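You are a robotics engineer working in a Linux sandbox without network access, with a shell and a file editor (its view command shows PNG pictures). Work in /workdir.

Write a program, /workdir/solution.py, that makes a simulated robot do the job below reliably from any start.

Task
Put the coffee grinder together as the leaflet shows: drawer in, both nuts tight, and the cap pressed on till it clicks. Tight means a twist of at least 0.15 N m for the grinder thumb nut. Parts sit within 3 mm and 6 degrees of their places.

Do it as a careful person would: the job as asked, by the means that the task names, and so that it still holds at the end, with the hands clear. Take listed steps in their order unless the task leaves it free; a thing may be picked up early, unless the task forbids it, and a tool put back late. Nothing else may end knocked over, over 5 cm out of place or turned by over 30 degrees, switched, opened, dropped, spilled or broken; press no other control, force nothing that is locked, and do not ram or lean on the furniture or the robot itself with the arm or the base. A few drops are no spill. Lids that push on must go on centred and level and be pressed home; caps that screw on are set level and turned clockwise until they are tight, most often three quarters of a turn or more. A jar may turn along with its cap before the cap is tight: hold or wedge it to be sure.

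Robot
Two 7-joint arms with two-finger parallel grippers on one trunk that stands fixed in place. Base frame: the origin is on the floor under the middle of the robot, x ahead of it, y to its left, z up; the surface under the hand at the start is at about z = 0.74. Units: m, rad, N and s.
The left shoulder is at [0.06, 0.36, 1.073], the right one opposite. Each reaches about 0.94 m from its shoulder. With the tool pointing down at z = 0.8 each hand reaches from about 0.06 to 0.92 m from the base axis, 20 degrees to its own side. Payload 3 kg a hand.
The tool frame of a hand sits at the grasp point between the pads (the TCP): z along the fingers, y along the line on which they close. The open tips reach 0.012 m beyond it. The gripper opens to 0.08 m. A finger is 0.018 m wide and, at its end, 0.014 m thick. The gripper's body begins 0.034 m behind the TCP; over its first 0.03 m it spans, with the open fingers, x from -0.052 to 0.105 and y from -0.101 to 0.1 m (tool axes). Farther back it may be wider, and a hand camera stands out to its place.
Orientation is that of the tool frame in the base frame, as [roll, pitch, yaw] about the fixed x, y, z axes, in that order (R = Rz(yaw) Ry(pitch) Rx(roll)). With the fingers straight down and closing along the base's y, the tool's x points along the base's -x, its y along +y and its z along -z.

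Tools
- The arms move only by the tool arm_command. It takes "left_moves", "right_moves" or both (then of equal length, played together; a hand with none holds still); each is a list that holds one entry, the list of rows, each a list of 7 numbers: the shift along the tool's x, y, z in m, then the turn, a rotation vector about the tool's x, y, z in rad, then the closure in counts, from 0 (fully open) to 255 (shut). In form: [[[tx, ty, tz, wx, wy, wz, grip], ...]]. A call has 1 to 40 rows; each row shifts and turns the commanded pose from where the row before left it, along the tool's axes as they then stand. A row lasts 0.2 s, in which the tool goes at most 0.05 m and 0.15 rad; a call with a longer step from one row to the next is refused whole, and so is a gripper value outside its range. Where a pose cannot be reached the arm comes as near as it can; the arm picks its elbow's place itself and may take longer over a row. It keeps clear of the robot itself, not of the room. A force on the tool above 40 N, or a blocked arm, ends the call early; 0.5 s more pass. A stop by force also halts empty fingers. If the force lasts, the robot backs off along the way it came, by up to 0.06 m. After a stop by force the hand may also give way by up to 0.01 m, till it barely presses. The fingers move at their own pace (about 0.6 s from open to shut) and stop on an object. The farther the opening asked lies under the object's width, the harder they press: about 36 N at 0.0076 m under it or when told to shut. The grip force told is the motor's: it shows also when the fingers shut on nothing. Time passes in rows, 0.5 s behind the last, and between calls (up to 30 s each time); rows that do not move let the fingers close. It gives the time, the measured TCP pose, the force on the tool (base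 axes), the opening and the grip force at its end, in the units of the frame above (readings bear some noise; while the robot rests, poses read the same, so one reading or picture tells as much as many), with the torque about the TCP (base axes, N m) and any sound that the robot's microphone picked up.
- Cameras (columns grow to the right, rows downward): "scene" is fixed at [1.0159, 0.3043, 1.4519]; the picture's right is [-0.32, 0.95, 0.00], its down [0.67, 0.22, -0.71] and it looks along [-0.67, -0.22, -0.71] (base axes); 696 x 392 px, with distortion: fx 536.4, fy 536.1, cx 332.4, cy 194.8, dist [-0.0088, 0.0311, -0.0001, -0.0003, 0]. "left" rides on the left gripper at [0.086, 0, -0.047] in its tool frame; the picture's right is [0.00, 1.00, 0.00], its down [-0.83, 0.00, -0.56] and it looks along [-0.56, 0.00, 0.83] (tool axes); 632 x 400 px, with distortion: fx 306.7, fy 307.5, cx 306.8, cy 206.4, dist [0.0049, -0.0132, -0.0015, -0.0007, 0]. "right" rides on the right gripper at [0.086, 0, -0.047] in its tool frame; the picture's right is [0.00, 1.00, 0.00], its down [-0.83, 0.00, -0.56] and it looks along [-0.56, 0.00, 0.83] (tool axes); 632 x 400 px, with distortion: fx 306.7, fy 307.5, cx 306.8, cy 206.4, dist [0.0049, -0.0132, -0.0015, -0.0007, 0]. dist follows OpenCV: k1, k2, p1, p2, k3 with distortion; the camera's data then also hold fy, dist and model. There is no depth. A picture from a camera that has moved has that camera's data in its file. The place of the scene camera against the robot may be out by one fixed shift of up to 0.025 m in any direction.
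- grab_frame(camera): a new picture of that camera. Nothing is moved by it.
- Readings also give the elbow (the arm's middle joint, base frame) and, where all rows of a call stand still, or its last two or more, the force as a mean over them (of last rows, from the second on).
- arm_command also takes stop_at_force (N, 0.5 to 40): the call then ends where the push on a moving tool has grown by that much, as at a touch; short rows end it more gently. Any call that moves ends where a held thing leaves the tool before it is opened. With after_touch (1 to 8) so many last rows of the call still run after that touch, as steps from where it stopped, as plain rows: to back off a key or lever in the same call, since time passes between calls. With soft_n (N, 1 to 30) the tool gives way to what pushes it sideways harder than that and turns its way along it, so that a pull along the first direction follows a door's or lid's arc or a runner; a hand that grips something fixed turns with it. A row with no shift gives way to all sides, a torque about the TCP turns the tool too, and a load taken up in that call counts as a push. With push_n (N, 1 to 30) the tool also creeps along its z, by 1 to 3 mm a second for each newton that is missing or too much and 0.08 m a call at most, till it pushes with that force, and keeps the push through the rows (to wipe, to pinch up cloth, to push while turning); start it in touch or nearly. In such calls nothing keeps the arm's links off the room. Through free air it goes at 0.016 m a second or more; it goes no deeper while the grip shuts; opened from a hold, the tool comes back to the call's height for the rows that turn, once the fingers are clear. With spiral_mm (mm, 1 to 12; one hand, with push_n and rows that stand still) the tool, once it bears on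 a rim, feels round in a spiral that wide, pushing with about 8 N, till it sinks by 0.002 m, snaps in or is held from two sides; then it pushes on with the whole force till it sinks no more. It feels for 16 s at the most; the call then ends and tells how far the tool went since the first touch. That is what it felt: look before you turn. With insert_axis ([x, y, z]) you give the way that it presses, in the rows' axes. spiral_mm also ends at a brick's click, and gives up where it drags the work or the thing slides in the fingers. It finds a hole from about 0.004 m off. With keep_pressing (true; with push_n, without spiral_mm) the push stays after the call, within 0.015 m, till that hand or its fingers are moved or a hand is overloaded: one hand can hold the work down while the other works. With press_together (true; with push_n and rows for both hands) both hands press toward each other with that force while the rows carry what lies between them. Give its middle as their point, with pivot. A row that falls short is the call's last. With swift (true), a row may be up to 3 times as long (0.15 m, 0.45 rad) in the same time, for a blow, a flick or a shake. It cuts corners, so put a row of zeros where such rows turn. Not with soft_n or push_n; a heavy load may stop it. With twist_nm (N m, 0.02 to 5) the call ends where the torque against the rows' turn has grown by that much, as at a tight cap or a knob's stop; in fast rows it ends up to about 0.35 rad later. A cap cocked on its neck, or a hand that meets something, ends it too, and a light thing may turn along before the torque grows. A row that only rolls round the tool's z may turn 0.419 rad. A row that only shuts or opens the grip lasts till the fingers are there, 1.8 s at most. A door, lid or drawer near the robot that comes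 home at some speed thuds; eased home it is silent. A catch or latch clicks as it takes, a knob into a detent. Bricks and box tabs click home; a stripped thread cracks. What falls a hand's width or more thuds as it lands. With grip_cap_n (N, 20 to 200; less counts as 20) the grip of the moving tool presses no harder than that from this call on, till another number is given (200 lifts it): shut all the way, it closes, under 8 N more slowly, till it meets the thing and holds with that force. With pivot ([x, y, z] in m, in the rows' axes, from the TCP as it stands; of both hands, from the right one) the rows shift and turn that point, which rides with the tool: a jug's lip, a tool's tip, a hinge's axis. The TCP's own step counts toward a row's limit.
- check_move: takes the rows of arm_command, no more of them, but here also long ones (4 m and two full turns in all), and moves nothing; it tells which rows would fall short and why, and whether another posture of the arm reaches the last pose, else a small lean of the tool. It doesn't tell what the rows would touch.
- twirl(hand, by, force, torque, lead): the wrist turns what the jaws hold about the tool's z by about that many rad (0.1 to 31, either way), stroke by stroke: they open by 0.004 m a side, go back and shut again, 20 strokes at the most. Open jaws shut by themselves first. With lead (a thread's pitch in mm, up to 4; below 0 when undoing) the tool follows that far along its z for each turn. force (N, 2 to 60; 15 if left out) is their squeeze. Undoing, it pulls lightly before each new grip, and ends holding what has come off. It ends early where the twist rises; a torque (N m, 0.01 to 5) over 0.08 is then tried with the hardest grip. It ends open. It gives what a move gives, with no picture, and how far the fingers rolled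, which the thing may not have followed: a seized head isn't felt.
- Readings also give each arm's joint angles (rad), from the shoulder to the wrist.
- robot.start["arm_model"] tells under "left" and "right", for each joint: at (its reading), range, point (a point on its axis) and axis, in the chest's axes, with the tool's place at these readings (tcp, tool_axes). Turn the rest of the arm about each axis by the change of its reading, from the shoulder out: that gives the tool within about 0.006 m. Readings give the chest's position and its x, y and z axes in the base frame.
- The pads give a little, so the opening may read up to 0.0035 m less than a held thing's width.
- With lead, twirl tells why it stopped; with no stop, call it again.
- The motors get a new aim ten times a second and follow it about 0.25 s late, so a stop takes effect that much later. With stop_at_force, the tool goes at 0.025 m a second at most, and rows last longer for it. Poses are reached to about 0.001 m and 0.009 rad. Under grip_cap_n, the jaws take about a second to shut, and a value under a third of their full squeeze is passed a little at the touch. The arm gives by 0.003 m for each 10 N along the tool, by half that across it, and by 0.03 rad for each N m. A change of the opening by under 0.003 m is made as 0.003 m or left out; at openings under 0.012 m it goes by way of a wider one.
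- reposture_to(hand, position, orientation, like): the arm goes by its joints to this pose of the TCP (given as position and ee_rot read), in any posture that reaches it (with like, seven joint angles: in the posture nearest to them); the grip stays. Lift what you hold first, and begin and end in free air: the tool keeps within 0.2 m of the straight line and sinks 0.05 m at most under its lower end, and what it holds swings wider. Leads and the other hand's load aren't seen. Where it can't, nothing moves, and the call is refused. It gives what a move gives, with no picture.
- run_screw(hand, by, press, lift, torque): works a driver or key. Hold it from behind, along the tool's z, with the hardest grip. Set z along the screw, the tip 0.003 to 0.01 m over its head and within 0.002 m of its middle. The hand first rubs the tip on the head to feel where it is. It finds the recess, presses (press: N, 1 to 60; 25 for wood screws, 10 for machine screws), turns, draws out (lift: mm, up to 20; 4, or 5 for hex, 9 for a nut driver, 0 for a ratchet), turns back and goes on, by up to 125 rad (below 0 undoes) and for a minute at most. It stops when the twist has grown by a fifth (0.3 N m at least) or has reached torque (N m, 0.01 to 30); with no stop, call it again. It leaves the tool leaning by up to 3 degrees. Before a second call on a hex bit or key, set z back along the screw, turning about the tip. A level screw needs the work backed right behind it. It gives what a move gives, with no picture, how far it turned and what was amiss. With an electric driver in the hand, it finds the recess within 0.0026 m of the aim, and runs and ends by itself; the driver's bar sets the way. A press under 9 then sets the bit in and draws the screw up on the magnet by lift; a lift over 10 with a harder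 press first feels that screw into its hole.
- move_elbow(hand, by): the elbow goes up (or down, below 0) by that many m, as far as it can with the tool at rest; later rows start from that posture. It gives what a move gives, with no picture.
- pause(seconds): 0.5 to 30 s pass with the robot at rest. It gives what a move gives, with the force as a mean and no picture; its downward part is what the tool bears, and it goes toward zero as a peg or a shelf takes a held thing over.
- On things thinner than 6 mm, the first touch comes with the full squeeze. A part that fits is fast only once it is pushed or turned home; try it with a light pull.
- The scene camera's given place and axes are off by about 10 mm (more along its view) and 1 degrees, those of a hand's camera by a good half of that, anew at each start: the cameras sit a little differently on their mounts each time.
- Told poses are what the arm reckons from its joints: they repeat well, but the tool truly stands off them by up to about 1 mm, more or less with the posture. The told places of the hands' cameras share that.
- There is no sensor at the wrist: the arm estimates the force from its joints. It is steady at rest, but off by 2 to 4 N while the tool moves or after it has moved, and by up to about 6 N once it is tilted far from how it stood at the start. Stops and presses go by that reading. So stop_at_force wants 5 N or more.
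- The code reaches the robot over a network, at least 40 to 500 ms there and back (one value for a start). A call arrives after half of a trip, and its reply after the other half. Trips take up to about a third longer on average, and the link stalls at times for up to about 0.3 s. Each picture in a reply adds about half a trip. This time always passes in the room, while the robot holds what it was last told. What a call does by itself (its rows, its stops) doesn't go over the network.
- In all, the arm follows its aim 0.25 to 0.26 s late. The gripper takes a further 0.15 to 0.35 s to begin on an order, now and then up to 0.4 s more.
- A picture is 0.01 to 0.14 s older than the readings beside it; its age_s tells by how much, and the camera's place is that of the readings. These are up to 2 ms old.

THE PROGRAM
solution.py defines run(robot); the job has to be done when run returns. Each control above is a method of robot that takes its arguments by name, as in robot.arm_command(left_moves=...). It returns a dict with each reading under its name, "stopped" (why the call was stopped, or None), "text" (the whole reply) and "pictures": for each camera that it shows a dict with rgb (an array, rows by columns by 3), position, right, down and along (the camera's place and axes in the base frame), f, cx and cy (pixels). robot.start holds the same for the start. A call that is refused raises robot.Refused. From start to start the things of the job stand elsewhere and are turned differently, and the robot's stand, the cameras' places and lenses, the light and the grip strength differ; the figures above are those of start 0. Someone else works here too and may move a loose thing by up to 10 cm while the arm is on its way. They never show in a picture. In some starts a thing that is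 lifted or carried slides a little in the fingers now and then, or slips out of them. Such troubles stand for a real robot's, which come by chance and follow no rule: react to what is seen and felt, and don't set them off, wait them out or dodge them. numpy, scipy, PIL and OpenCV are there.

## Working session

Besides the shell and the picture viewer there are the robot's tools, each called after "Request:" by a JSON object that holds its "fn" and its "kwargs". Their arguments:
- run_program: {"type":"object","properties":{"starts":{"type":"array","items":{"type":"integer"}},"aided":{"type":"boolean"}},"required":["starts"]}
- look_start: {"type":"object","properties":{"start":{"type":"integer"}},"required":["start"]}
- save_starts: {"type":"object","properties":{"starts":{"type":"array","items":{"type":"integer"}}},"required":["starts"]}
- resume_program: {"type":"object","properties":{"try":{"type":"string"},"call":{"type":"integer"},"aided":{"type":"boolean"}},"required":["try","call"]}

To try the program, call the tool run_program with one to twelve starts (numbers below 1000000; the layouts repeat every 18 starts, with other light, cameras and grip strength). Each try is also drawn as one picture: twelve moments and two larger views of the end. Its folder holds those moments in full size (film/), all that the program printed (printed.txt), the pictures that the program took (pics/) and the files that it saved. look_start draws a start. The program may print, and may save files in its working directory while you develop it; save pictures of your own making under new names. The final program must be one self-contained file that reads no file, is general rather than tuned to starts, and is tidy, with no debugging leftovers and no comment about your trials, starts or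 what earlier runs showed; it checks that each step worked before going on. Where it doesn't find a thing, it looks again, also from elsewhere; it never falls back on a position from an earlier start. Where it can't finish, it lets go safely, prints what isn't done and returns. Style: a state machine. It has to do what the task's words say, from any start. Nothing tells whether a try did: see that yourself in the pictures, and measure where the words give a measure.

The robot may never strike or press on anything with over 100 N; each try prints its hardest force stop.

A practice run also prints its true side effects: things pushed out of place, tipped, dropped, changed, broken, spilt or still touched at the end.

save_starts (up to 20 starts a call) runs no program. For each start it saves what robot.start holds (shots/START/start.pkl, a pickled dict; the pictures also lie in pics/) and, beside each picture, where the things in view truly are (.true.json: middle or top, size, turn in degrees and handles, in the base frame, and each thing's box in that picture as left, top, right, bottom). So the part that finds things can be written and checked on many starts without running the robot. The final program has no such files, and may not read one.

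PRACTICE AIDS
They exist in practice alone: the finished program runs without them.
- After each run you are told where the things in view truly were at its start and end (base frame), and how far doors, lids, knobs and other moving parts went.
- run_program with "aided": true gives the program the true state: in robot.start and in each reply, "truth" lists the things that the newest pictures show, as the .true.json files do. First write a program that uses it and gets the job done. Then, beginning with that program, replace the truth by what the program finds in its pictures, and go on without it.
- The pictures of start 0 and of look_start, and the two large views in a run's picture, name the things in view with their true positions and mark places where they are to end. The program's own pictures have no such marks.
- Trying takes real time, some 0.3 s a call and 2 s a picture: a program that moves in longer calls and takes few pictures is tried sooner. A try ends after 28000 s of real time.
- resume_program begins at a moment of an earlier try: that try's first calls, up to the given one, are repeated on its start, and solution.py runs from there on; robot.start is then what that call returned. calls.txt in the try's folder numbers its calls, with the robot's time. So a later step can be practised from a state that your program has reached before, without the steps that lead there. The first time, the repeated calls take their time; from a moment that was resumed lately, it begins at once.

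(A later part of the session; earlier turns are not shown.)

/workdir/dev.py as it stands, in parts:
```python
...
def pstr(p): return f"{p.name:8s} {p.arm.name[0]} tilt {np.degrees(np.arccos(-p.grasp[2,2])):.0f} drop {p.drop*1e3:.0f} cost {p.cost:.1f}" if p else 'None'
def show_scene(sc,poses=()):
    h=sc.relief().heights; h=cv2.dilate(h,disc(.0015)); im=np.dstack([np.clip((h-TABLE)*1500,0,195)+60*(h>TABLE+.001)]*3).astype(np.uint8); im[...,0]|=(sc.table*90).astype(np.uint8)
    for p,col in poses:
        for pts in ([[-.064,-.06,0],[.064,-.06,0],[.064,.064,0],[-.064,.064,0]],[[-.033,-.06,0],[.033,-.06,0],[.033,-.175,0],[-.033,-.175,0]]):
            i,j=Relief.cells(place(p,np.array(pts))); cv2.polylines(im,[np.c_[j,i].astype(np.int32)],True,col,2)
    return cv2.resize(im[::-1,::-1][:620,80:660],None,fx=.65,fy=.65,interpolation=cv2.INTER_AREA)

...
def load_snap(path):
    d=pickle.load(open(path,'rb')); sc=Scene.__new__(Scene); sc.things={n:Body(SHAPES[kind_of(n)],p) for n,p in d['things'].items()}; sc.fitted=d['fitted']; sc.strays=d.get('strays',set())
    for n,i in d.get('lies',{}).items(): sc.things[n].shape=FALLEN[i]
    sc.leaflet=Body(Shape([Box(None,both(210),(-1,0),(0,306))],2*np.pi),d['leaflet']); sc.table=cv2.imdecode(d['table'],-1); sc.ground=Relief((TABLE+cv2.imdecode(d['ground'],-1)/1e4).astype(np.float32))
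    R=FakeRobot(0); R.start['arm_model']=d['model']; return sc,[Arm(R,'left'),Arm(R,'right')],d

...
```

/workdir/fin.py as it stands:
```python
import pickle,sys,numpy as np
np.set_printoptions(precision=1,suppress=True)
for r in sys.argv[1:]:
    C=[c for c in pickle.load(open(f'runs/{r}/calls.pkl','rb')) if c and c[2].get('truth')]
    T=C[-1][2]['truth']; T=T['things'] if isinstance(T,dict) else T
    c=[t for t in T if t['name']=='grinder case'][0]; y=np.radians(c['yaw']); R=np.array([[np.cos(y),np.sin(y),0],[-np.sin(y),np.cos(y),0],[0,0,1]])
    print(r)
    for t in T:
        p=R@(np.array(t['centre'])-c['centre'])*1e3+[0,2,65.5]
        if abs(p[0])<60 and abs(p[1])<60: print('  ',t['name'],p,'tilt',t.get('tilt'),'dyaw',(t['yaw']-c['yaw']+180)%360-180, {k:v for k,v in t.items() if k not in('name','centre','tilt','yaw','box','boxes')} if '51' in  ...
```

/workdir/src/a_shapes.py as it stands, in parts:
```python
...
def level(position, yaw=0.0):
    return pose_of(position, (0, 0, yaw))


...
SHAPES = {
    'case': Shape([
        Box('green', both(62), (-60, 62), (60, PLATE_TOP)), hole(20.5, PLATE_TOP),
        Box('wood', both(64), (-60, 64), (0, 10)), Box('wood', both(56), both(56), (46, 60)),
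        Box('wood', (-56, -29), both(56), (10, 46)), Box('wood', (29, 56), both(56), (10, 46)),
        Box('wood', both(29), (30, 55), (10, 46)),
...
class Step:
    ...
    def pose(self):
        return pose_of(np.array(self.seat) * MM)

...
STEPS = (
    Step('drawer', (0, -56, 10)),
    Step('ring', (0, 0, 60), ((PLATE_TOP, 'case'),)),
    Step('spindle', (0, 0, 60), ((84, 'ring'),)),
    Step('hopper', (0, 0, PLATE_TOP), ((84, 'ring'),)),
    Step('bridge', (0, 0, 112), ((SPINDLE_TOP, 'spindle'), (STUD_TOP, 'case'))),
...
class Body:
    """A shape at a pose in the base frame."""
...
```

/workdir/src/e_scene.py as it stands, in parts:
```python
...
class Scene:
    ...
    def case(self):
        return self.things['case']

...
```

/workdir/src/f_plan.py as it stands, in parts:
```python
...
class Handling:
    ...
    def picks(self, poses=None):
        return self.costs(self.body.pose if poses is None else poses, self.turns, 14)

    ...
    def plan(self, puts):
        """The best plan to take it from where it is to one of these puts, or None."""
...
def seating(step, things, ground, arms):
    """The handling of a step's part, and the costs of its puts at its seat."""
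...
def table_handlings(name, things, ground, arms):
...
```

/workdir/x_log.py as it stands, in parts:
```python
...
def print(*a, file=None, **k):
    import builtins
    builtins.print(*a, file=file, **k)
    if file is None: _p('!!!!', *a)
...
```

Request:
{"fn": "run_program", "kwargs": {"starts": [77,78,81,83,84,86], "aided": true}}

```text
start 77: the program ran to its end; ended at 722 s after 392 calls; force stops 0; side effects: none; picture: runs/027_start77/film.png
truly, at the start (base frame, m): grinder case middle [0.506, -0.089, 0.805], turned 177.0 degrees; grounds drawer middle [0.599, 0.101, 0.758], turned -126.0 degrees; grinding ring middle [0.347, 0.094, 0.752], turned 163.0 degrees; grinder spindle middle [0.636, -0.107, 0.798], turned 176.0 degrees; brass hopper middle [0.751, -0.036, 0.758], turned 10.0 degrees; green bridge middle [0.345, -0.135, 0.756], turned 180.0 degrees; black spacer middle [0.36, -0.044, 0.75], turned -95.0 degrees; grinder crank middle [0.294, -0.051, 0.759], turned -49.0 degrees; grinder thumb nut middle [0.26, 0.126, 0.747], turned 143.0 degrees; grinder thumb nut middle [0.405, 0.003, 0.747], turned -166.0 degrees; red dome cap middle [0.502, 0.087, 0.748], turned 19.0 degrees; grinder leaflet middle [0.51, -0.293, 0.873], turned -179.0 degrees; spindle block middle [0.636, -0.107, 0.75], turned 176.0 degrees; bridge rest middle [0.345, -0.135, 0.746], turned 180.0 degrees; centre cap middle [0.82, -0.125, 0.748], turned 180.0 degrees; box leaflet middle [0.58, -0.506, 0.873], turned 0.0 degrees
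truly, at the end (base frame, m): grinder case middle [0.506, -0.119, 0.805], turned -169.0 degrees; grounds drawer middle [0.499, -0.089, 0.768], turned -169.0 degrees; grinding ring middle [0.506, -0.116, 0.812], turned 131.0 degrees; grinder spindle middle [0.506, -0.116, 0.853], turned 141.0 degrees; brass hopper middle [0.507, -0.115, 0.83], turned 41.0 degrees; green bridge middle [0.506, -0.116, 0.856], turned 11.0 degrees; black spacer middle [0.507, -0.117, 0.87], turned -40.0 degrees; grinder crank middle [0.469, -0.125, 0.897], turned -168.0 degrees; grinder thumb nut middle [0.555, -0.107, 0.867], turned 87.0 degrees; grinder thumb nut middle [0.457, -0.126, 0.867], turned 154.0 degrees; red dome cap middle [0.506, -0.117, 0.905], turned 4.0 degrees
crank: the move was stopped: stopped in row 3 (right hand): the held thing left the tool; the commanded pose is now the measured one

start 78: the program ran to its end; ended at 1297 s after 474 calls; force stops 0; side effects: none; picture: runs/027_start78/film.png
truly, at the start (base frame, m): grinder case middle [0.361, -0.126, 0.805], turned -98.0 degrees; grounds drawer middle [0.659, -0.035, 0.758], turned 23.0 degrees; grinding ring middle [0.382, -0.006, 0.752], turned 93.0 degrees; grinder spindle middle [0.599, -0.201, 0.798], turned -154.0 degrees; brass hopper middle [0.753, -0.226, 0.758], turned -103.0 degrees; green bridge middle [0.376, -0.24, 0.756], turned -170.0 degrees; black spacer middle [0.533, -0.063, 0.75], turned -164.0 degrees; grinder crank middle [0.521, -0.011, 0.759], turned -1.0 degrees; grinder thumb nut middle [0.516, 0.032, 0.747], turned -96.0 degrees; grinder thumb nut middle [0.255, -0.336, 0.747], turned 10.0 degrees; red dome cap middle [0.574, -0.058, 0.748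], turned -96.0 degrees; grinder leaflet middle [0.51, -0.394, 0.873], turned 180.0 degrees; spindle block middle [0.599, -0.201, 0.75], turned -154.0 degrees; box leaflet middle [0.58, -0.606, 0.873], turned 0.0 degrees; centre cap middle [0.82, -0.225, 0.748], turned 180.0 degrees; bridge rest middle [0.376, -0.24, 0.746], turned -170.0 degrees
truly, at the end (base frame, m): grinder case middle [0.45, -0.138, 0.805], turned -128.0 degrees; grounds drawer middle [0.427, -0.119, 0.768], turned -128.0 degrees; grinding ring middle [0.449, -0.137, 0.812], turned 17.0 degrees; grinder spindle middle [0.449, -0.138, 0.852], turned -131.0 degrees; brass hopper middle [0.448, -0.138, 0.83], turned -109.0 degrees; green bridge middle [0.376, -0.24, 0.756], turned -170.0 degrees; black spacer middle [0.533, -0.063, 0.75], turned -164.0 degrees; grinder crank middle [0.521, -0.011, 0.759], turned -1.0 degrees; grinder thumb nut middle [0.516, 0.032, 0.747], turned -96.0 degrees; grinder thumb nut middle [0.602, -0.112, 0.747], turned -37.0 degrees; red dome cap middle [0.574, -0.058, 0.748], turned -96.0 degrees; box leaflet middle [0.58, -0.606, 0.873], turned 0.0 degrees
bridge: no way was found to make the next move
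bridge: no way was found to make the next move
bridge: no way was found to make the next move
bridge: no way was found to make the next move
bridge: no way was found to make the next move
bridge: no way was found to make the next move
bridge: no way was found to make the next move
bridge: no way was found to make the next move
bridge: no way was found to make the next move
bridge: no way was found to make the next move
bridge: no way was found to make the next move
bridge: no way was found to make the next move
bridge: no way was found to make the next move
Not done: bridge, nut 1, nut 2, spacer, crank, cap

start 81: the program ran to its end; ended at 1930 s after 739 calls; force stops 0; side effects: none; picture: runs/027_start81/film.png
truly, at the start (base frame, m): grinder case middle [0.613, 0.029, 0.805], turned -94.0 degrees; grounds drawer middle [0.488, 0.102, 0.758], turned -179.0 degrees; grinding ring middle [0.338, 0.073, 0.752], turned 54.0 degrees; grinder spindle middle [0.729, -0.097, 0.798], turned -171.0 degrees; brass hopper middle [0.862, 0.027, 0.758], turned 37.0 degrees; green bridge middle [0.492, -0.094, 0.756], turned 173.0 degrees; black spacer middle [0.549, 0.182, 0.75], turned 2.0 degrees; grinder crank middle [0.748, 0.056, 0.759], turned 42.0 degrees; grinder thumb nut middle [0.477, -0.034, 0.747], turned 66.0 degrees; grinder thumb nut middle [0.776, -0.022, 0.747], turned 98.0 degrees; red dome cap middle [0.706, 0.125, 0.748], turned -135.0 degrees; grinder leaflet middle [0.61, -0.244, 0.873], turned 180.0 degrees; spindle block middle [0.729, -0.097, 0.75], turned -171.0 degrees; bridge rest middle [0.492, -0.094, 0.746], turned 173.0 degrees; box leaflet middle [0.68, -0.456, 0.873], turned 0.0 degrees
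truly, at the end (base frame, m): grinder case middle [0.589, -0.024, 0.805], turned 160.0 degrees; grounds drawer middle [0.6, 0.004, 0.768], turned 160.0 degrees; grinding ring middle [0.59, -0.022, 0.812], turned 77.0 degrees; grinder spindle middle [0.59, -0.021, 0.852], turned -70.0 degrees; brass hopper middle [0.59, -0.021, 0.83], turned 55.0 degrees; green bridge middle [0.59, -0.022, 0.856], turned -20.0 degrees; black spacer middle [0.549, 0.182, 0.75], turned 2.0 degrees; grinder crank middle [0.748, 0.056, 0.759], turned 42.0 degrees; grinder thumb nut middle [0.637, -0.04, 0.867], turned -62.0 degrees; grinder thumb nut middle [0.776, -0.022, 0.747], turned 98.0 degrees; red dome cap middle [0.706, 0.125, 0.748], turned -135.0 degrees
drawer: the drawer is not between the fingers
drawer: the drawer has to be set right on the table first
nut 1: the move was stopped: the arm fell short
nut 1: the move was stopped: the arm fell short
nut 2: the move was stopped: the arm fell short
nut 2: the move was stopped: the arm fell short
nut 2: the move was stopped: the arm fell short
nut 2: the move was stopped: the arm fell short
nut 2: the move was stopped: the arm fell short
nut 2: the move was stopped: the arm fell short
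nut 2: the move was stopped: the arm fell short
nut 2: the move was stopped: the arm fell short
nut 2: the move was stopped: the arm fell short
nut 2: the move was stopped: the arm fell short
nut 2: the move was stopped: the arm fell short
nut 2: the move was stopped: the arm fell short
nut 2: the move was stopped: the arm fell short
Not done: nut 2, spacer, crank, cap

start 83: the program ran to its end; ended at 858 s after 424 calls; force stops 0; side effects: none; picture: runs/027_start83/film.png
truly, at the start (base frame, m): grinder case middle [0.552, -0.024, 0.805], turned 100.0 degrees; grounds drawer middle [0.755, 0.091, 0.758], turned 179.0 degrees; grinding ring middle [0.559, 0.155, 0.752], turned -66.0 degrees; grinder spindle middle [0.727, -0.045, 0.798], turned 152.0 degrees; brass hopper middle [0.855, 0.065, 0.758], turned 122.0 degrees; green bridge middle [0.394, -0.084, 0.756], turned 168.0 degrees; black spacer middle [0.399, 0.01, 0.75], turned -145.0 degrees; grinder thumb nut middle [0.474, 0.168, 0.747], turned 80.0 degrees; grinder thumb nut middle [0.644, 0.134, 0.747], turned 37.0 degrees; red dome cap middle [0.298, -0.186, 0.748], turned 173.0 degrees; grinder leaflet middle [0.597, -0.239, 0.873], turned 179.0 degrees; box leaflet middle [0.63, -0.456, 0.873], turned 0.0 degrees; bridge rest middle [0.394, -0.084, 0.746], turned 168.0 degrees; spindle block middle [0.727, -0.045, 0.75], turned 152.0 degrees; enamel clock face middle [0.895, -0.275, 0.754], turned 180.0 degrees; centre cap middle [0.87, -0.075, 0.748], turned 180.0 degrees
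truly, at the end (base frame, m): grinder case middle [0.552, -0.022, 0.805], turned -161.0 degrees; grounds drawer middle [0.54, 0.006, 0.768], turned -160.0 degrees; grinding ring middle [0.551, -0.021, 0.812], turned -106.0 degrees; grinder spindle middle [0.551, -0.022, 0.852], turned 167.0 degrees; brass hopper middle [0.55, -0.022, 0.83], turned -104.0 degrees; green bridge middle [0.551, -0.021, 0.856], turned -160.0 degrees; black spacer middle [0.551, -0.022, 0.87], turned 173.0 degrees; grinder crank middle [0.515, -0.034, 0.897], turned -161.0 degrees; grinder thumb nut middle [0.504, -0.037, 0.867], turned 23.0 degrees; grinder thumb nut middle [0.598, -0.004, 0.867], turned -12.0 degrees; red dome cap middle [0.55, -0.022, 0.905], turned -154.0 degrees; red tin middle [0.36, -0.587, 0.75], turned -5.0 degrees; yellow tin middle [0.36, -0.673, 0.75], turned 20.0 degrees
spindle: the spindle does not go on to its guide
spindle: the spindle does not go on to its guide
spindle: the spindle sticks above its seat

start 84: the program ran to its end; ended at 596 s after 345 calls; force stops 0; side effects: none; picture: runs/027_start84/film.png
truly, at the start (base frame, m): grinder case middle [0.565, -0.062, 0.805], turned -9.0 degrees; grounds drawer middle [0.687, 0.094, 0.758], turned 155.0 degrees; grinding ring middle [0.315, 0.116, 0.752], turned 104.0 degrees; grinder spindle middle [0.682, -0.145, 0.798], turned 180.0 degrees; brass hopper middle [0.747, -0.028, 0.758], turned 8.0 degrees; green bridge middle [0.375, -0.074, 0.756], turned -159.0 degrees; black spacer middle [0.549, 0.144, 0.75], turned -171.0 degrees; grinder crank middle [0.323, 0.018, 0.759], turned -155.0 degrees; grinder thumb nut middle [0.417, 0.037, 0.747], turned 45.0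 degrees; grinder thumb nut middle [0.453, -0.149, 0.747], turned 24.0 degrees; red dome cap middle [0.377, 0.123, 0.748], turned -126.0 degrees; grinder leaflet middle [0.56, -0.294, 0.873], turned 180.0 degrees; spindle block middle [0.682, -0.145, 0.75], turned 180.0 degrees; centre cap middle [0.87, -0.125, 0.748], turned 180.0 degrees; bridge rest middle [0.375, -0.074, 0.746], turned -159.0 degrees; box leaflet middle [0.63, -0.506, 0.873], turned 0.0 degrees
truly, at the end (base frame, m): grinder case middle [0.542, -0.002, 0.805], turned 6.0 degrees; grounds drawer middle [0.546, -0.031, 0.768], turned 6.0 degrees; grinding ring middle [0.542, -0.005, 0.812], turned 47.0 degrees; grinder spindle middle [0.542, -0.004, 0.853], turned -167.0 degrees; brass hopper middle [0.542, -0.004, 0.83], turned 77.0 degrees; green bridge middle [0.542, -0.004, 0.856], turned -174.0 degrees; black spacer middle [0.543, -0.004, 0.87], turned 169.0 degrees; grinder crank middle [0.581, 0.001, 0.896], turned 6.0 degrees; grinder thumb nut middle [0.493, -0.009, 0.867], turned 89.0 degrees; grinder thumb nut middle [0.592, 0.001, 0.867], turned 146.0 degrees; red dome cap middle [0.544, -0.003, 0.905], turned -149.0 degrees; red tin middle [0.36, -0.637, 0.75], turned -5.0 degrees
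drawer: the drawer lies otherwise than it did
drawer: the drawer lies otherwise than it did

start 86: the program ran to its end; ended at 876 s after 425 calls; force stops 0; side effects: none; picture: runs/027_start86/film.png
truly, at the start (base frame, m): grinder case middle [0.499, -0.061, 0.805], turned -178.0 degrees; grounds drawer middle [0.482, 0.178, 0.758], turned 103.0 degrees; grinder spindle middle [0.609, -0.073, 0.798], turned -179.0 degrees; brass hopper middle [0.723, -0.054, 0.758], turned -179.0 degrees; green bridge middle [0.327, -0.061, 0.756], turned 164.0 degrees; black spacer middle [0.638, 0.044, 0.75], turned 1.0 degrees; grinder crank middle [0.264, 0.045, 0.759], turned -93.0 degrees; grinder thumb nut middle [0.521, 0.031, 0.747], turned 2.0 degrees; red dome cap middle [0.595, 0.051, 0.748], turned 31.0 degrees; grinder leaflet middle [0.51, -0.244, 0.873], turned 180.0 degrees; box leaflet middle [0.58, -0.456, 0.873], turned 0.0 degrees; spindle block middle [0.609, -0.073, 0.75], turned -179.0 degrees; enamel clock face middle [0.845, -0.275, 0.754], turned 180.0 degrees; dial rest middle [0.845, -0.275, 0.746], turned 180.0 degrees; long minute hand middle [0.847, -0.185, 0.745], turned 90.0 degrees; centre cap middle [0.82, -0.075, 0.748], turned 180.0 degrees
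truly, at the end (base frame, m): grinder case middle [0.696, 0.124, 0.805], turned 149.0 degrees; grounds drawer middle [0.711, 0.15, 0.768], turned 149.0 degrees; grinding ring middle [0.698, 0.126, 0.812], turned 127.0 degrees; grinder spindle middle [0.698, 0.126, 0.853], turned -156.0 degrees; brass hopper middle [0.698, 0.125, 0.83], turned 92.0 degrees; green bridge middle [0.698, 0.126, 0.856], turned -30.0 degrees; black spacer middle [0.698, 0.126, 0.87], turned 68.0 degrees; grinder crank middle [0.664, 0.146, 0.896], turned 151.0 degrees; grinder thumb nut middle [0.74, 0.1, 0.867], turned 0.0 degrees; grinder thumb nut middle [0.654, 0.151, 0.867], turned -160.0 degrees; red dome cap middle [0.697, 0.128, 0.905], turned -43.0 degrees
drawer: the move was stopped: stopped in row 3 (left hand): the held thing left the tool; the commanded pose is now the measured one
ring: the move was stopped: stopped in row 6 (left hand): the held thing left the tool; the commanded pose is now the measured one
```

```bash
cd /workdir; python3 fin.py 027_start77 027_start83 027_start84 027_start86 | grep -i "start\|crank\|cap"; for s in 77 83 84 86; do grep -a "crank turn" runs/027_start$s/log.txt; done; ./lg 027_start81 | grep -n "!!!!\|== pick\|plan" | head -60
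```

```text
027_start77
   grinder crank [ 37.5   0.8 157.5] tilt 4 dyaw 1.0 
   red dome cap [ -0.4   0.  165.5] tilt 1 dyaw 173.0 
027_start83
   grinder crank [ 38.9   1.3 157.5] tilt 3 dyaw 0.0 
   red dome cap [  1.9   1.3 165.5] tilt 1 dyaw 7.0 
027_start84
   grinder crank [ 39.1   0.9 156.5] tilt 5 dyaw 0.0 
   red dome cap [  1.9   0.8 165.5] tilt 2 dyaw -155.0 
027_start86
   grinder crank [ 38.8  -0.4 156.5] tilt 5 dyaw 2.0 
   red dome cap [  1.2  -1.9 165.5] tilt 2 dyaw 168.0 
390   CHECK crank turn 0.5528755914071302 [-1.5  0.5 -0.2  0.3 -1.1  1.4]
423   CHECK crank turn 0.7219993316345814 [-0.5  1.2  2.2  0.1  0.  -0.1]
344   CHECK crank turn 0.6871044776263999 [-0.3  0.2  0.5 -0.3  0.6  0. ]
414   CHECK crank turn 0.6092670593617918 [-0.2 -0.9  1.3  0.9 -0.8 -3.5]
424   CHECK crank turn 0.6523429552164843 [-0.2 -1.   1.5  0.3  0.5  1.3]
8:31 == pick nut 2 t 58.9 real 841
9:31 plan left tilt -0 tip 0 drop 0 cost 0.1 [410 -4. 740 0 0 0.]
23:47 == pick case t 108.4 real 944
24:47 plan left tilt -0 tip 0 drop 0 cost 0.1 [590 -16. 740 0 0 161.4]
36:63 == pick drawer t 136.5 real 1027
37:63 plan left tilt -0 tip 0 drop 0 cost 0.6 
43:69 !!!! drawer: the drawer is not between the fingers
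50:95 !!!! drawer: the drawer has to be set right on the table first
51:95 == pick drawer t 197.2 real 1249
52:95 plan right tilt -0 tip 0 drop 0 cost 0.1 [482. 119.2 740 0 0 180.]
65:111 == pick drawer t 245.6 real 1346
66:111 plan right tilt -0 tip 0 drop 0 cost 2.1 
90:137 == pick ring t 294.1 real 1470
91:137 plan left tilt -0 tip 0 drop 0 cost 1.0 
115:156 == pick spindle t 322.9 real 1553
116:156 plan left tilt 15 tip 0 drop 0 cost 0.3 
145:177 == pick hopper t 353.1 real 1634
146:177 plan left tilt 36 tip 0 drop 4 cost 5.8 
173:196 == pick bridge t 379.8 real 1707
174:196 plan left tilt 17 tip 0 drop 8 cost 6.7 
206:220 == pick nut 1 t 414.8 real 1817
207:220 plan right tilt -0 tip 0 drop 0 cost 2.5 
210:225 !!!! nut 1: the move was stopped: the arm fell short
216:251 == pick nut 1 t 484.6 real 1994
217:251 plan right tilt -0 tip 0 drop 0 cost 2.5 
218:254 !!!! nut 1: the move was stopped: the arm fell short
227:283 == pick nut 1 t 584.3 real 2202
228:283 plan left tilt -0 tip 0 drop 0 cost 0.4 
284:353 == pick nut 2 t 721.5 real 2704
285:353 plan right tilt -0 tip 0 drop 0 cost 2.5 
287:357 !!!! nut 2: the move was stopped: the arm fell short
298:388 == pick nut 2 t 795.1 real 2896
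299:388 plan right tilt -0 tip 0 drop 0 cost 2.5 
300:391 !!!! nut 2: the move was stopped: the arm fell short
308:419 == pick nut 2 t 892.5 real 3122
309:419 plan right tilt -0 tip 0 drop 0 cost 2.5 
310:422 !!!! nut 2: the move was stopped: the arm fell short
319:451 == pick nut 2 t 991.7 real 3380
320:451 plan right tilt -0 tip 0 drop 0 cost 2.6 
322:455 !!!! nut 2: the move was stopped: the arm fell short
329:482 == pick nut 2 t 1090.6 real 3630
330:482 plan right tilt -0 tip 0 drop 0 cost 2.6 
331:485 !!!! nut 2: the move was stopped: the arm fell short
340:514 == pick nut 2 t 1189.0 real 3894
341:514 plan right tilt -0 tip 0 drop 0 cost 2.6 
342:517 !!!! nut 2: the move was stopped: the arm fell short
349:544 == pick nut 2 t 1285.2 real 4068
350:544 plan right tilt -0 tip 0 drop 0 cost 2.5 
351:547 !!!! nut 2: the move was stopped: the arm fell short
358:574 == pick nut 2 t 1380.6 real 4244
359:574 plan right tilt -0 tip 0 drop 0 cost 2.6 
360:577 !!!! nut 2: the move was stopped: the arm fell short
370:607 == pick nut 2 t 1485.2 real 4436
371:607 plan right tilt -0 tip 0 drop 0 cost 2.9 
373:611 !!!! nut 2: the move was stopped: the arm fell short
381:639 == pick nut 2 t 1583.7 real 4657
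382:639 plan right tilt -0 tip 0 drop 0 cost 3.0 
384:643 !!!! nut 2: the move was stopped: the arm fell short
392:671 == pick nut 2 t 1681.2 real 4895
393:671 plan right tilt -0 tip 0 drop 0 cost 4.5 
```

```bash
cd /workdir; ./lg 027_start78 | grep "!!!!\|== pick\|plan" | head -24; ls runs/027_start78/snaps | head -40 | tr '\n' ' '
```

```text
30 == pick nut 2 t 59.0 real 833
30 plan left tilt -16 tip 0 drop 0 cost 8.3 [602. -112. 740 0 0 0.]
46 == pick case t 112.0 real 949
46 plan left tilt -0 tip 0 drop 0 cost 0.0 [446. -136. 740 0 0 -127.6]
62 == pick drawer t 133.0 real 1009
62 plan right tilt -0 tip 0 drop 0 cost 2.0 
89 == pick ring t 188.9 real 1145
89 plan right tilt -0 tip 0 drop 0 cost 0.3 
108 == pick spindle t 215.6 real 1222
108 plan right tilt 15 tip 0 drop 0 cost 0.3 
126 == pick hopper t 238.7 real 1293
126 plan right tilt 42 tip 0 drop 8 cost 5.6 
144 !!!! bridge: no way was found to make the next move
171 !!!! bridge: no way was found to make the next move
197 !!!! bridge: no way was found to make the next move
225 !!!! bridge: no way was found to make the next move
252 !!!! bridge: no way was found to make the next move
281 !!!! bridge: no way was found to make the next move
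307 !!!! bridge: no way was found to make the next move
336 !!!! bridge: no way was found to make the next move
362 !!!! bridge: no way was found to make the next move
390 !!!! bridge: no way was found to make the next move
416 !!!! bridge: no way was found to make the next move
446 !!!! bridge: no way was found to make the next move
030_choose.pkl 030_pick.pkl 039_set_down.pkl 046_choose.pkl 046_pick.pkl 055_set_down.pkl 062_choose.pkl 062_pick.pkl 073_slide_in.pkl 082_push_drawer.pkl 088_check.pkl 089_choose.pkl 089_pick.pkl 097_insert.pkl 107_check.pkl 108_choose.pkl 108_pick.pkl 116_insert.pkl 125_check.pkl 126_choose.pkl 126_pick.pkl 134_insert.pkl 143_check.pkl 144_choose.pkl 144_recover.pkl 171_choose.pkl 171_recover.pkl 197_choose.pkl 197_recover.pkl 225_choose.pkl 225_recover.pkl 252_choose.pkl 252_recover.pkl 281_choose.pkl 281_recover.pkl 307_choose.pkl 307_recover.pkl 336_choose.pkl 336_recover.pkl 362_choose.pkl 
```

```bash
cd /workdir; ./lg 027_start81 218 226; ./lg 027_start81 250 256;  ./lg 027_start81 353 359; cat > t_81.py <<'E'
from dev import *
C=pickle.load(open('runs/027_start81/calls.pkl','rb'))
for i in list(range(219,227))+list(range(250,256)):
    n,k,r=C[i]
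    if n=='grab_frame': print(i+1,n); continue
    key=[a for a in k if a.endswith('moves')]
    print(i+1,n,key and (key[0],len(k[key[0]][0])),'L',np.array(r['left_position']),'R',np.array(r['right_position']),np.degrees(r['right_ee_rot']).round(),'qR',np.array(r['right_joint angles']), 'elL',np.array(r['left_elbow']))
    if i in(224,253): print(r['text'][-900:])
E
OMP_NUM_THREADS=1 python3 t_81.py | cut -c1-330 | grep -v truth
```

```text
219 feel short 0.4 [-0.3 -0.7 0.1] gap 26.2 z 163.8
219 == check bridge t 414.8 real 1816
220 fit case 0.70 [590.6 -21.8 740.7 0 0 161.7] | [-1.9 -1.3 -1.2] tilt 0 dyaw -0.7
220 fit bridge 0.65 [590.1 -21. 853.4 -0.4 -0.4 161.2] | [-2.1 -1. -1.4] tilt 0 dyaw 179.8
220 CHECK bridge False [0.6 -0.6 0.7 -0.4 0.2 -0.4]
220 CHECK bridge False [0.6 -0.6 0.7 -0.4 0.2 -0.4]
220 == choose bridge t 414.8 real 1817
220 == pick nut 1 t 414.8 real 1817
220 plan right tilt -0 tip 0 drop 0 cost 2.5 
221 elbow -0.037 [0.8 0.9 -0.2 1.2 -0.1 1.5 0.4] [0.3 -0.2 0.2] 416.4
223 elbow -0.13 [-0.4 -0.6 -0.3 2.3 -0.2 1.4 0.] [1.2 0.2 1.] 423.9
225 !!!! nut 1: the move was stopped: the arm fell short
225 == recover nut 1 t 431.0 real 1842
251 == choose nut 1 t 484.6 real 1994
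251 == pick nut 1 t 484.6 real 1994
251 plan right tilt -0 tip 0 drop 0 cost 2.5 
254 !!!! nut 1: the move was stopped: the arm fell short
254 == recover nut 1 t 528.3 real 2059
256 feel short 83.2 STOP [-0.3 0.9 -1.7] gap 37.1 z 279.0
256 == survey nut 1 t 530.5 real 2062
353 fit case 0.70 [589.5 -21.2 740.1 0 0 159.6] | [0.2 -0.9 -0.6] tilt 0 dyaw 0.4
353 fit nut 1 0.74 [636.4 -38.9 860.9 -0.7 -0.2 159.6] | [0.6 -1.1 -0.9] tilt 0
353 CHECK nut 1 True [-0.1 0.2 0.8 -0.2 0.4 -0.]
353 CHECK nut 1 True [-0.1 0.2 0.8 -0.2 0.4 -0.]
353 == choose nut 1 t 721.5 real 2704
353 == pick nut 2 t 721.5 real 2704
353 plan right tilt -0 tip 0 drop 0 cost 2.5 
354 elbow 0.069 [0.2 0.7 0.5 1.6 -0.4 1. -2.3] [0.6 -0.5 -0.1] 723.0
357 !!!! nut 2: the move was stopped: the arm fell short
357 == recover nut 2 t 737.5 real 2736
359 feel short 81.8 STOP [0.9 -0.7 -2.5] gap 37.1 z 274.4
359 == survey nut 2 t 739.8 real 2740
220 grab_frame
221 move_elbow [] L [ 0.61 -0.03  0.9 ] R [ 0.35 -0.62  1.2 ] [-180.    0.  146.] qR [ 0.01 -0.65 -0.55  2.25 -0.33  1.48  0.18] elL [0.28 0.16 1.21]
222 arm_command ('left_moves', 28) L [0.35 0.62 1.2 ] R [ 0.35 -0.62  1.2 ] [-180.    0.  146.] qR [ 0.01 -0.65 -0.55  2.25 -0.33  1.48  0.18] elL [-0.08  0.41  1.36]
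223 move_elbow [] L [0.35 0.62 1.2 ] R [ 0.35 -0.62  1.2 ] [-180.    0.  146.] qR [-0.36 -0.56 -0.28  2.26 -0.15  1.43  0.02] elL [-0.08  0.41  1.36]
224 arm_command ('right_moves', 34) L [0.35 0.62 1.2 ] R [ 0.78 -0.04  1.04] [-180.    0. -138.] qR [ 0.39  1.11  0.12  0.41 -0.11  1.63 -0.28] elL [-0.08  0.41  1.36]
225 arm_command ('right_moves', 5) L [0.35 0.62 1.2 ] R [ 0.78 -0.04  1.05] [-180.   -0. -138.] qR [ 0.39  1.04  0.09  0.51 -0.08  1.6  -0.29] elL [-0.08  0.41  1.36]
3474, 0.6189, 1.1989]
left_ee_rot: [-3.14, -0.002, -2.534]
left_wrist_force: [0.5, 0.5, 1.0]
left_moment: [-0.09, -0.04, -0.1]
left_finger_gap: 0.0262
left_grip_force: 0.1
left_joint angles: [0.044, -0.679, -0.576, 2.258, -0.347, 1.485, 0.215]
left_elbow: [-0.0819, 0.4111, 1.3619]
right_position: [0.7751, -0.0414, 1.0498]
right_ee_rot: [-3.14, -0.002, -2.417]
right_wrist_force: [0.1, -1.1, -0.2]
right_moment: [0.01, 0.12, 0.06]
right_finger_gap: 0.0374
right_grip_force: 0.1
right_joint angles: [0.391, 1.037, 0.094, 0.506, -0.084, 1.602, -0.286]
right_elbow: [0.3468, -0.2329, 1.1629]
right hand out of reach, approached as far as the arm can: row 1 (row 1: the arm is stretched; short by 0.036 m and 0.0 rad)
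right joints allow a turn about the tool's z of: [2.443, -3.316]
chest position: [-0.0002, -0.0002, 1.0729]
chest axes: [[1.0, 0.0, 0.0002], [0.0, 1.0, 0.0001], [-0.0002, -0.0001, 1.0]]
226 arm_command ('right_moves', 11) L [0.35 0.62 1.2 ] R [ 0.77 -0.04  1.06] [-180.   -0. -138.] qR [ 0.4   1.09  0.09  0.39 -0.08  1.67 -0.29] elL [-0.08  0.41  1.36]
227 arm_command ('right_moves', 1) L [0.35 0.62 1.2 ] R [ 0.77 -0.04  1.02] [-180.   -0. -139.] qR [ 0.42  0.89 -0.    0.85  0.    1.4  -0.3 ] elL [-0.08  0.41  1.36]
251 grab_frame
252 arm_command ('left_moves', 22) L [0.35 0.62 1.2 ] R [ 0.35 -0.62  1.2 ] [-180.   -0.  146.] qR [-0.55 -0.54 -0.14  2.27 -0.07  1.42 -0.06] elL [-0.07  0.4   1.37]
253 arm_command ('right_moves', 34) L [0.35 0.62 1.2 ] R [ 0.78 -0.04  1.04] [180.   0. -72.] qR [ 0.35  1.1   0.26  0.43 -0.23  1.62 -1.43] elL [-0.07  0.4   1.37]
254 arm_command ('right_moves', 5) L [0.35 0.62 1.2 ] R [ 0.77 -0.04  1.05] [180.   0. -72.] qR [ 0.35  1.07  0.26  0.45 -0.23  1.64 -1.43] elL [-0.07  0.4   1.37]
t: 528.3
left_position: [0.3528, 0.619, 1.203]
left_ee_rot: [3.133, -0.002, -2.548]
left_wrist_force: [-0.1, 1.6, 0.4]
left_moment: [-0.21, 0.08, -0.15]
left_finger_gap: 0.0798
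left_grip_force: 0.0
left_joint angles: [-0.03, -0.634, -0.517, 2.244, -0.307, 1.473, 0.166]
left_elbow: [-0.071, 0.3971, 1.37]
right_position: [0.7746, -0.0414, 1.0522]
right_ee_rot: [3.14, 0.002, -1.25]
right_wrist_force: [0.2, 1.2, -1.2]
right_moment: [-0.12, 0.1, 0.15]
right_finger_gap: 0.0371
right_grip_force: 0.1
right_joint angles: [0.349, 1.072, 0.26, 0.447, -0.225, 1.637, -1.431]
right_elbow: [0.3491, -0.232, 1.1541]
right hand out of reach, approached as far as the arm can: row 1 (row 1: the arm is stretched; short by 0.036 m and 0.0 rad)
right joints allow a turn about the tool's z of: [3.491, -2.269]
chest position: [-0.0, -0.0001, 1.0729]
chest axes: [[1.0, 0.0, 0.0], [0.0, 1.0, 0.0], [0.0, 0.0, 1.0]]
255 arm_command ('right_moves', 11) L [0.35 0.62 1.2 ] R [ 0.77 -0.04  1.06] [180.   0. -72.] qR [ 0.36  1.04  0.21  0.48 -0.17  1.63 -1.44] elL [-0.07  0.4   1.37]
256 arm_command ('right_moves', 1) L [0.35 0.62 1.2 ] R [ 0.77 -0.04  1.02] [180.   0. -72.] qR [ 0.28  0.91  0.29  0.84 -0.23  1.42 -1.4 ] elL [-0.07  0.4   1.37]
```

```bash
cd /workdir; cat > t_78.py <<'E'
from dev import *
for snap in ('030_choose','046_choose','062_choose','144_choose','171_choose'):
    sc,arms,d=load_snap(f'runs/027_start78/snaps/{snap}.pkl')
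    things=dict(sc.things)
    if snap<'062': things['case']=Body(SHAPES['case'],level((.446,-.136,.74),np.radians(-127.6)))
    for x in STEPS[:4]: things[x.name]=Body(SHAPES[x.name],things['case'].pose@x.pose)
    way,puts=seating(STEPS[4],things,sc.ground,arms); picks=way.picks()
    print(snap,things['case'].position*1e3,'picks',picks.min((1,2,3)),'puts',puts.min((1,2,3)),pstr(way.plan(puts)))
    print('   pick ok',[(a,g,round(picks[a,0,g].min(),1)) for a in (0,1) for g in range(picks.shape[2]) if np.isfinite(picks[a,0,g].min())])
    print('   put ok',[(a,g) for a in (0,1) for g in range(picks.shape[2]) if np.isfinite(puts[a,:,g].min())])
    print('   table',[w.picks().min((1,2,3)) for w in table_handlings('bridge',things,sc.ground,arms)])
cv2.imwrite('v/a.png',show_scene(sc,[(sc.case.pose,(0,255,0))]))
E
OMP_NUM_THREADS=1 python3 t_78.py | cut -c1-400
```

```text
030_choose [ 446. -136.  740.] picks [4.01  inf] puts [1.29 1.62] bridge   l tilt 26 drop 8 cost 6.0
   pick ok [(0, 22, np.float64(4.0))]
   put ok [(0, 0), (0, 1), (0, 2), (0, 3), (0, 4), (0, 5), (0, 6), (0, 7), (0, 8), (0, 9), (0, 10), (0, 11), (0, 12), (0, 13), (0, 14), (0, 15), (0, 16), (0, 17), (0, 19), (0, 20), (0, 22), (0, 25), (0, 26), (0, 28), (1, 0), (1, 1), (1, 2), (1, 3), (1, 4), (1, 5), (1, 6), (1, 7), (1, 8), (1, 9), (1, 10), (1, 11), (1, 13), (1, 14), (1, 15), (1, 16), (1, 19), (1, 20), (1, 22), (1, 25), (1, 26), (1, 
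   table [array([4.01,  inf])]
046_choose [ 446. -136.  740.] picks [4.01  inf] puts [1.29 1.62] bridge   l tilt 26 drop 8 cost 6.0
   pick ok [(0, 22, np.float64(4.0))]
   put ok [(0, 0), (0, 1), (0, 2), (0, 3), (0, 4), (0, 5), (0, 6), (0, 7), (0, 8), (0, 9), (0, 10), (0, 11), (0, 12), (0, 13), (0, 14), (0, 15), (0, 16), (0, 17), (0, 19), (0, 20), (0, 22), (0, 25), (0, 26), (0, 28), (1, 0), (1, 1), (1, 2), (1, 3), (1, 4), (1, 5), (1, 6), (1, 7), (1, 8), (1, 9), (1, 10), (1, 11), (1, 13), (1, 14), (1, 15), (1, 16), (1, 19), (1, 20), (1, 22), (1, 25), (1, 26), (1, 
   table [array([4.01,  inf])]
062_choose [ 445.76 -134.65  740.55] picks [4.01  inf] puts [1.29 1.62] bridge   l tilt 26 drop 8 cost 6.0
   pick ok [(0, 22, np.float64(4.0))]
   put ok [(0, 0), (0, 1), (0, 2), (0, 3), (0, 4), (0, 5), (0, 6), (0, 7), (0, 8), (0, 9), (0, 10), (0, 12), (0, 13), (0, 14), (0, 15), (0, 16), (0, 19), (0, 20), (0, 22), (0, 25), (0, 26), (0, 28), (1, 0), (1, 1), (1, 2), (1, 3), (1, 4), (1, 5), (1, 6), (1, 7), (1, 8), (1, 10), (1, 12), (1, 13), (1, 14), (1, 16), (1, 19), (1, 20), (1, 22), (1, 25), (1, 26), (1, 28)]
   table [array([4.01,  inf])]
144_choose [ 448.19 -136.18  740.18] picks [inf inf] puts [1.21 1.92] None
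   pick ok []
   put ok [(0, 0), (0, 1), (0, 2), (0, 3), (0, 4), (0, 5), (0, 6), (0, 7), (0, 8), (0, 9), (0, 10), (0, 11), (0, 12), (0, 13), (0, 14), (0, 15), (0, 16), (0, 17), (0, 19), (0, 20), (0, 22), (0, 25), (0, 26), (0, 28), (1, 0), (1, 1), (1, 2), (1, 3), (1, 4), (1, 5), (1, 6), (1, 7), (1, 8), (1, 9), (1, 10), (1, 12), (1, 13), (1, 14), (1, 15), (1, 16), (1, 17), (1, 19), (1, 20), (1, 22), (1, 25), (1, 
   table [array([4.27,  inf])]
171_choose [ 447.97 -136.62  740.18] picks [inf inf] puts [1.21 1.92] None
   pick ok []
   put ok [(0, 0), (0, 1), (0, 2), (0, 3), (0, 4), (0, 5), (0, 6), (0, 7), (0, 8), (0, 9), (0, 10), (0, 11), (0, 12), (0, 13), (0, 14), (0, 15), (0, 16), (0, 17), (0, 19), (0, 20), (0, 22), (0, 25), (0, 26), (0, 28), (1, 0), (1, 1), (1, 2), (1, 3), (1, 4), (1, 5), (1, 6), (1, 7), (1, 8), (1, 9), (1, 10), (1, 11), (1, 12), (1, 13), (1, 14), (1, 15), (1, 16), (1, 17), (1, 19), (1, 20), (1, 22), (1, 
   table [array([4.27,  inf])]
```

View /workdir/v/a.png

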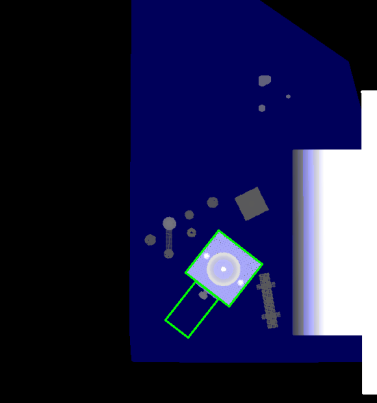

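```bash
cd /workdir; a=$(grep -a "== pick spindle" runs/027_start83/log.txt | head -1 | cut -d' ' -f1); b=$(grep -a "== pick hopper" runs/027_start83/log.txt | head -1 | cut -d' ' -f1); ./lg 027_start83 $((a-12)) $b | cut -c1-150 | head -110
```

```text
102 == insert ring t 214.2 real 1125
104 held ring 0.85 [0.3 0.3 -0.1 0 0.4 -0.] | [0.6 1.1 -0.7] tilt 0
104 fit case 0.83 [553.7 -24.8 740.4 0 0 -154.6] | [0.4 0.6 -0.9] tilt 0 dyaw -0.4
105 feel short 0.2 [-0.8 0.8 -2.2] gap 39.4 z 102.4
106 held ring 0.71 [0.1 0 0 0 0 -0.] | [0 0.8 -0.6] tilt 0
106 fit case 0.77 [553.8 -24.7 740.5 0 0 -154.6] | [0.3 0.5 -1.] tilt 0 dyaw -0.4
107 feel short 0.1 [-1.4 0.6 -1.5] gap 39.4 z 99.0
108 feel short 0.2 [-1.6 0.3 -1.8] gap 39.4 z 91.7
108 entered 66.2490121621231
109 feel short -0.1 [-1.3 -0.2 -0.9] gap 39.4 z 85.4
111 feel short 0.0 [-0.4 -0.7 -0.6] gap 46.4 z 115.5
111 == check ring t 229.7 real 1174
112 fit case 0.82 [553.7 -24.5 740.5 0 0 -154.6] | [0.5 0.3 -1.] tilt 0 dyaw -0.4
112 fit ring 0.76 [553.7 -24.6 799.8 0.4 0.4 -154.6] | [0.3 0.7 0.1] tilt 0
112 CHECK ring False [0 0.1 -0.6 -0.2 0.4 0.]
112 CHECK ring False [0 0.1 -0.6 -0.2 0.4 0.]
112 == choose ring t 229.7 real 1177
112 == pick spindle t 229.7 real 1177
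112 plan left tilt 15 tip 0 drop 0 cost 0.3 
114 fit spindle 0.81 [726.1 -45.8 745.9 0 0 59.2] | [0.9 0.8 0.1] tilt 0
114 shift [-1.4 0.1 -0.1]
116 feel short -0.3 [-1.2 0 -0.6] gap 21.4 z 92.1
117 fit spindle 0.55 [725.8 -46.8 745.9 0 0 52.1] | [1.2 1.8 0.1] tilt 0
117 miss [-1.1 0.6 0.1]
120 == insert spindle t 240.2 real 1200
122 held spindle 0.71 [-2.6 0.2 -8.9 0 1.4 -0.] | [0.3 0.2 -7.3] tilt 0
122 fit case 0.76 [553.5 -24.6 740.5 0 0 -154.5] | [0.7 0.5 -1.] tilt 0 dyaw -0.5
122 fit ring 0.92 [553.6 -24.6 800.4 0 0 -154.5] | [0.4 0.6 -0.5] tilt 0
123 feel short 1.7 [-0.7 0.1 2.8] gap 7.0 z 186.1
124 held spindle 0.83 [-2.7 0 -1.7 0 1.9 -0.] | [-0.6 -1.4 -5.3] tilt 1
124 fit case 0.77 [553.6 -24.5 740.5 0 0 -154.5] | [0.5 0.4 -1.] tilt 0 dyaw -0.5
124 fit ring 0.75 [553.8 -24.5 800.4 -0.1 0 -154.5] | [0.3 0.5 -0.5] tilt 0
125 feel short 3.6 STOP [-0.9 -1.3 0.5] gap 7.0 z 186.2
126 feel short 10.7 STOP [-2. -0.6 -0.5] gap 7.0 z 186.2
126 entered 88.71562774568264
127 feel short 10.6 STOP [-1.2 1. 0.2] gap 7.0 z 186.1
127 entered 88.61308831746572
128 text: the left tool went since the first touch: [0.001, 0.0014, -0.001]
128 grope 87.81351129921944
128 !!!! spindle: the spindle does not go on to its guide
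128 == recover spindle t 269.8 real 1315
129 feel short 4.0 [-0.9 -0.9 -1.2] gap 7.2 z 231.3
133 fit case 0.72 [553.2 -24.4 740.1 0 0 -154.7] | [0.9 0.3 -0.6] tilt 0 dyaw -0.3
133 == insert spindle t 280.1 real 1348
135 held spindle 0.80 [3.9 -0.1 -4.4 0 -2.2 0.] | [-0.5 1.2 -4.4] tilt 3
135 fit case 0.77 [553.6 -24.8 740.1 0 0 -154.5] | [0.5 0.7 -0.6] tilt 0 dyaw -0.5
135 fit ring 0.88 [553.3 -25.8 800.1 0.1 0.4 -154.5] | [0.7 0.8 -0.1] tilt 0
136 feel short -0.4 [-2.1 -0.4 -0.5] gap 7.0 z 190.1
137 held spindle 0.78 [-1.8 0.1 0 0 1. -0.] | [0.2 0.4 -4.] tilt 1
137 fit case 0.75 [553.9 -24.8 740.2 0 0 -154.5] | [0.3 0.6 -0.7] tilt 0 dyaw -0.5
137 fit ring 0.78 [553.6 -25.9 800.1 0.1 0.6 -154.5] | [0.4 1. -0.1] tilt 0
138 feel short 1.9 [-0.4 0.1 1.7] gap 7.0 z 188.8
139 feel short 7.6 STOP [-0.9 -0.5 -0.1] gap 7.0 z 188.9
139 entered 87.22666617738706
140 feel short 9.4 STOP [-0.8 -0.7 -0.6] gap 7.0 z 189.1
140 entered 87.42666617738715
141 text: the left tool went since the first touch: [-0.0018, -0.0005, -0.0009]
141 grope 86.33076385495397
141 !!!! spindle: the spindle does not go on to its guide
141 == recover spindle t 310.6 real 1466
142 feel short 3.2 [-0.7 0.1 -1.4] gap 7.0 z 234.8
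146 fit case 0.67 [553.5 -24.9 740 0 0 -154.6] | [0.6 0.7 -0.5] tilt 0 dyaw -0.4
146 == insert spindle t 321.3 real 1501
148 held spindle 0.81 [0.5 0.2 0 0 -0.2 0.] | [0.4 1.2 -3.2] tilt 1
148 fit case 0.74 [553.7 -24.5 740 0 0 -154.5] | [0.5 0.4 -0.5] tilt 0 dyaw -0.5
148 fit ring 0.91 [553.3 -25.5 799.9 0.2 0.7 -154.5] | [-0.3 0.6 0.] tilt 0
149 feel short -0.9 [-1.4 0.1 -0.9] gap 7.0 z 190.2
150 held spindle 0.83 [-0.4 0 0.4 0 0.4 -0.] | [-0.3 1.5 -3.4] tilt 1
150 fit case 0.77 [553.6 -24.8 740.1 0 0 -154.5] | [0.5 0.7 -0.6] tilt 0 dyaw -0.5
150 fit ring 0.82 [553.3 -25.9 800 0.2 0.6 -154.5] | [-0.3 1.1 -0.] tilt 0
151 feel short 0.1 [-0.9 -0.9 -1.1] gap 7.0 z 186.6
152 feel short -0.3 [-1.7 0.2 -1.3] gap 7.0 z 178.8
152 entered 77.59796485741744
153 feel short 3.0 [-1.9 -0.7 3.3] gap 7.0 z 164.2
153 !!!! spindle: the spindle sticks above its seat
153 == recover spindle t 335.3 real 1551
154 feel short 2.8 [-1.4 -1.2 -1.4] gap 7.0 z 211.4
158 fit case 0.72 [553.2 -24.8 740.1 0 0 -154.7] | [1. 0.7 -0.6] tilt 0 dyaw -0.3
158 == set_down spindle t 345.5 real 1585
160 held spindle 0.85 [0.8 -0.1 -3.3 0 -0.8 0.] | [1.5 1.2 -0.2] tilt 1
161 feel short -0.5 [-1.3 0.3 -2.] gap 7.0 z 113.8
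162 feel short 1.4 [-1.1 -0.1 -0.6] gap 7.0 z 110.2
165 fit spindle 0.84 [726.4 -46.3 745.9 0 0 -151.9] | [1.6 1.3 0.1] tilt 0
165 == survey spindle t 358.0 real 1625
183 elbow 0.074 [0 -0.4 0.3 2.5 0.2 1.4 0.2] [0.3 0.1 -0.] 396.9
188 elbow -0.058 [0.3 0.5 0.6 1.5 -0.4 1.4 -0.6] [-0.3 0 0.4] 406.9
190 == choose spindle t 410.1 real 1770
190 == pick spindle t 410.1 real 1770
190 plan right tilt -0 tip 0 drop 0 cost 0.0 
191 elbow -0.058 [0.1 0.5 0.4 1.5 -0.4 1.1 -2.] [-0.3 0.4 0.4] 441.5
193 fit spindle 0.91 [728.6 -45. 745.9 0 0 -152.5] | [-0.6 0 0.1] tilt 0
193 shift [1.2 0.3 0.]
195 feel short -0.5 [1.7 1.5 2.6] gap 21.9 z 92.0
196 fit spindle 0.90 [728.7 -45.1 746. 0 0 -151.2] | [-0.7 0.1 0.] tilt 0
196 miss [-0.4 -0.7 0.2]
199 == insert spindle t 452.1 real 1835
201 held spindle 0.82 [0.3 0.1 0 0 -0.1 0.] | [-0.8 -0.1 0.5] tilt 0
201 fit case 0.65 [554.8 -25.1 740.1 0 0 -154.5] | [-0.6 0.9 -0.6] tilt 0 dyaw -0.5
201 fit ring 0.84 [554.5 -25.6 800.1 -0.2 -0.5 -154.6] | [-1.5 0.5 -0.1] tilt 0
202 feel short -0.3 [2.5 0.2 -0.1] gap 8.0 z 175.0
203 held spindle 0.79 [-0.1 0 0 0 0 -0.] | [-0.7 0 0.3] tilt 0
203 fit case 0.64 [554.8 -25.4 740.3 0 -0.1 -154.5] | [-0.7 1.1 -0.8] tilt 0 dyaw -0.5
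203 fit ring 0.64 [554.4 -25.8 800.2 -0.2 -0.6 -154.5] | [-1.4 0.7 -0.2] tilt 0
204 feel short -0.0 [1.4 0.8 0.1] gap 8.0 z 172.1
205 feel short -0.1 [1.7 2.2 3.1] gap 8.0 z 164.5
205 entered 78.20556953046919
206 feel short 0.2 [0.3 0.2 2.5] gap 8.0 z 146.5
208 feel short 0.1 [2.5 0.4 -0.5] gap 20.0 z 176.2
208 == check spindle t 466.8 real 1880
209 fit case 0.63 [554.9 -25.3 740.4 0 0 -154.5] | [-0.8 1. -0.9] tilt 0 dyaw -0.5
```

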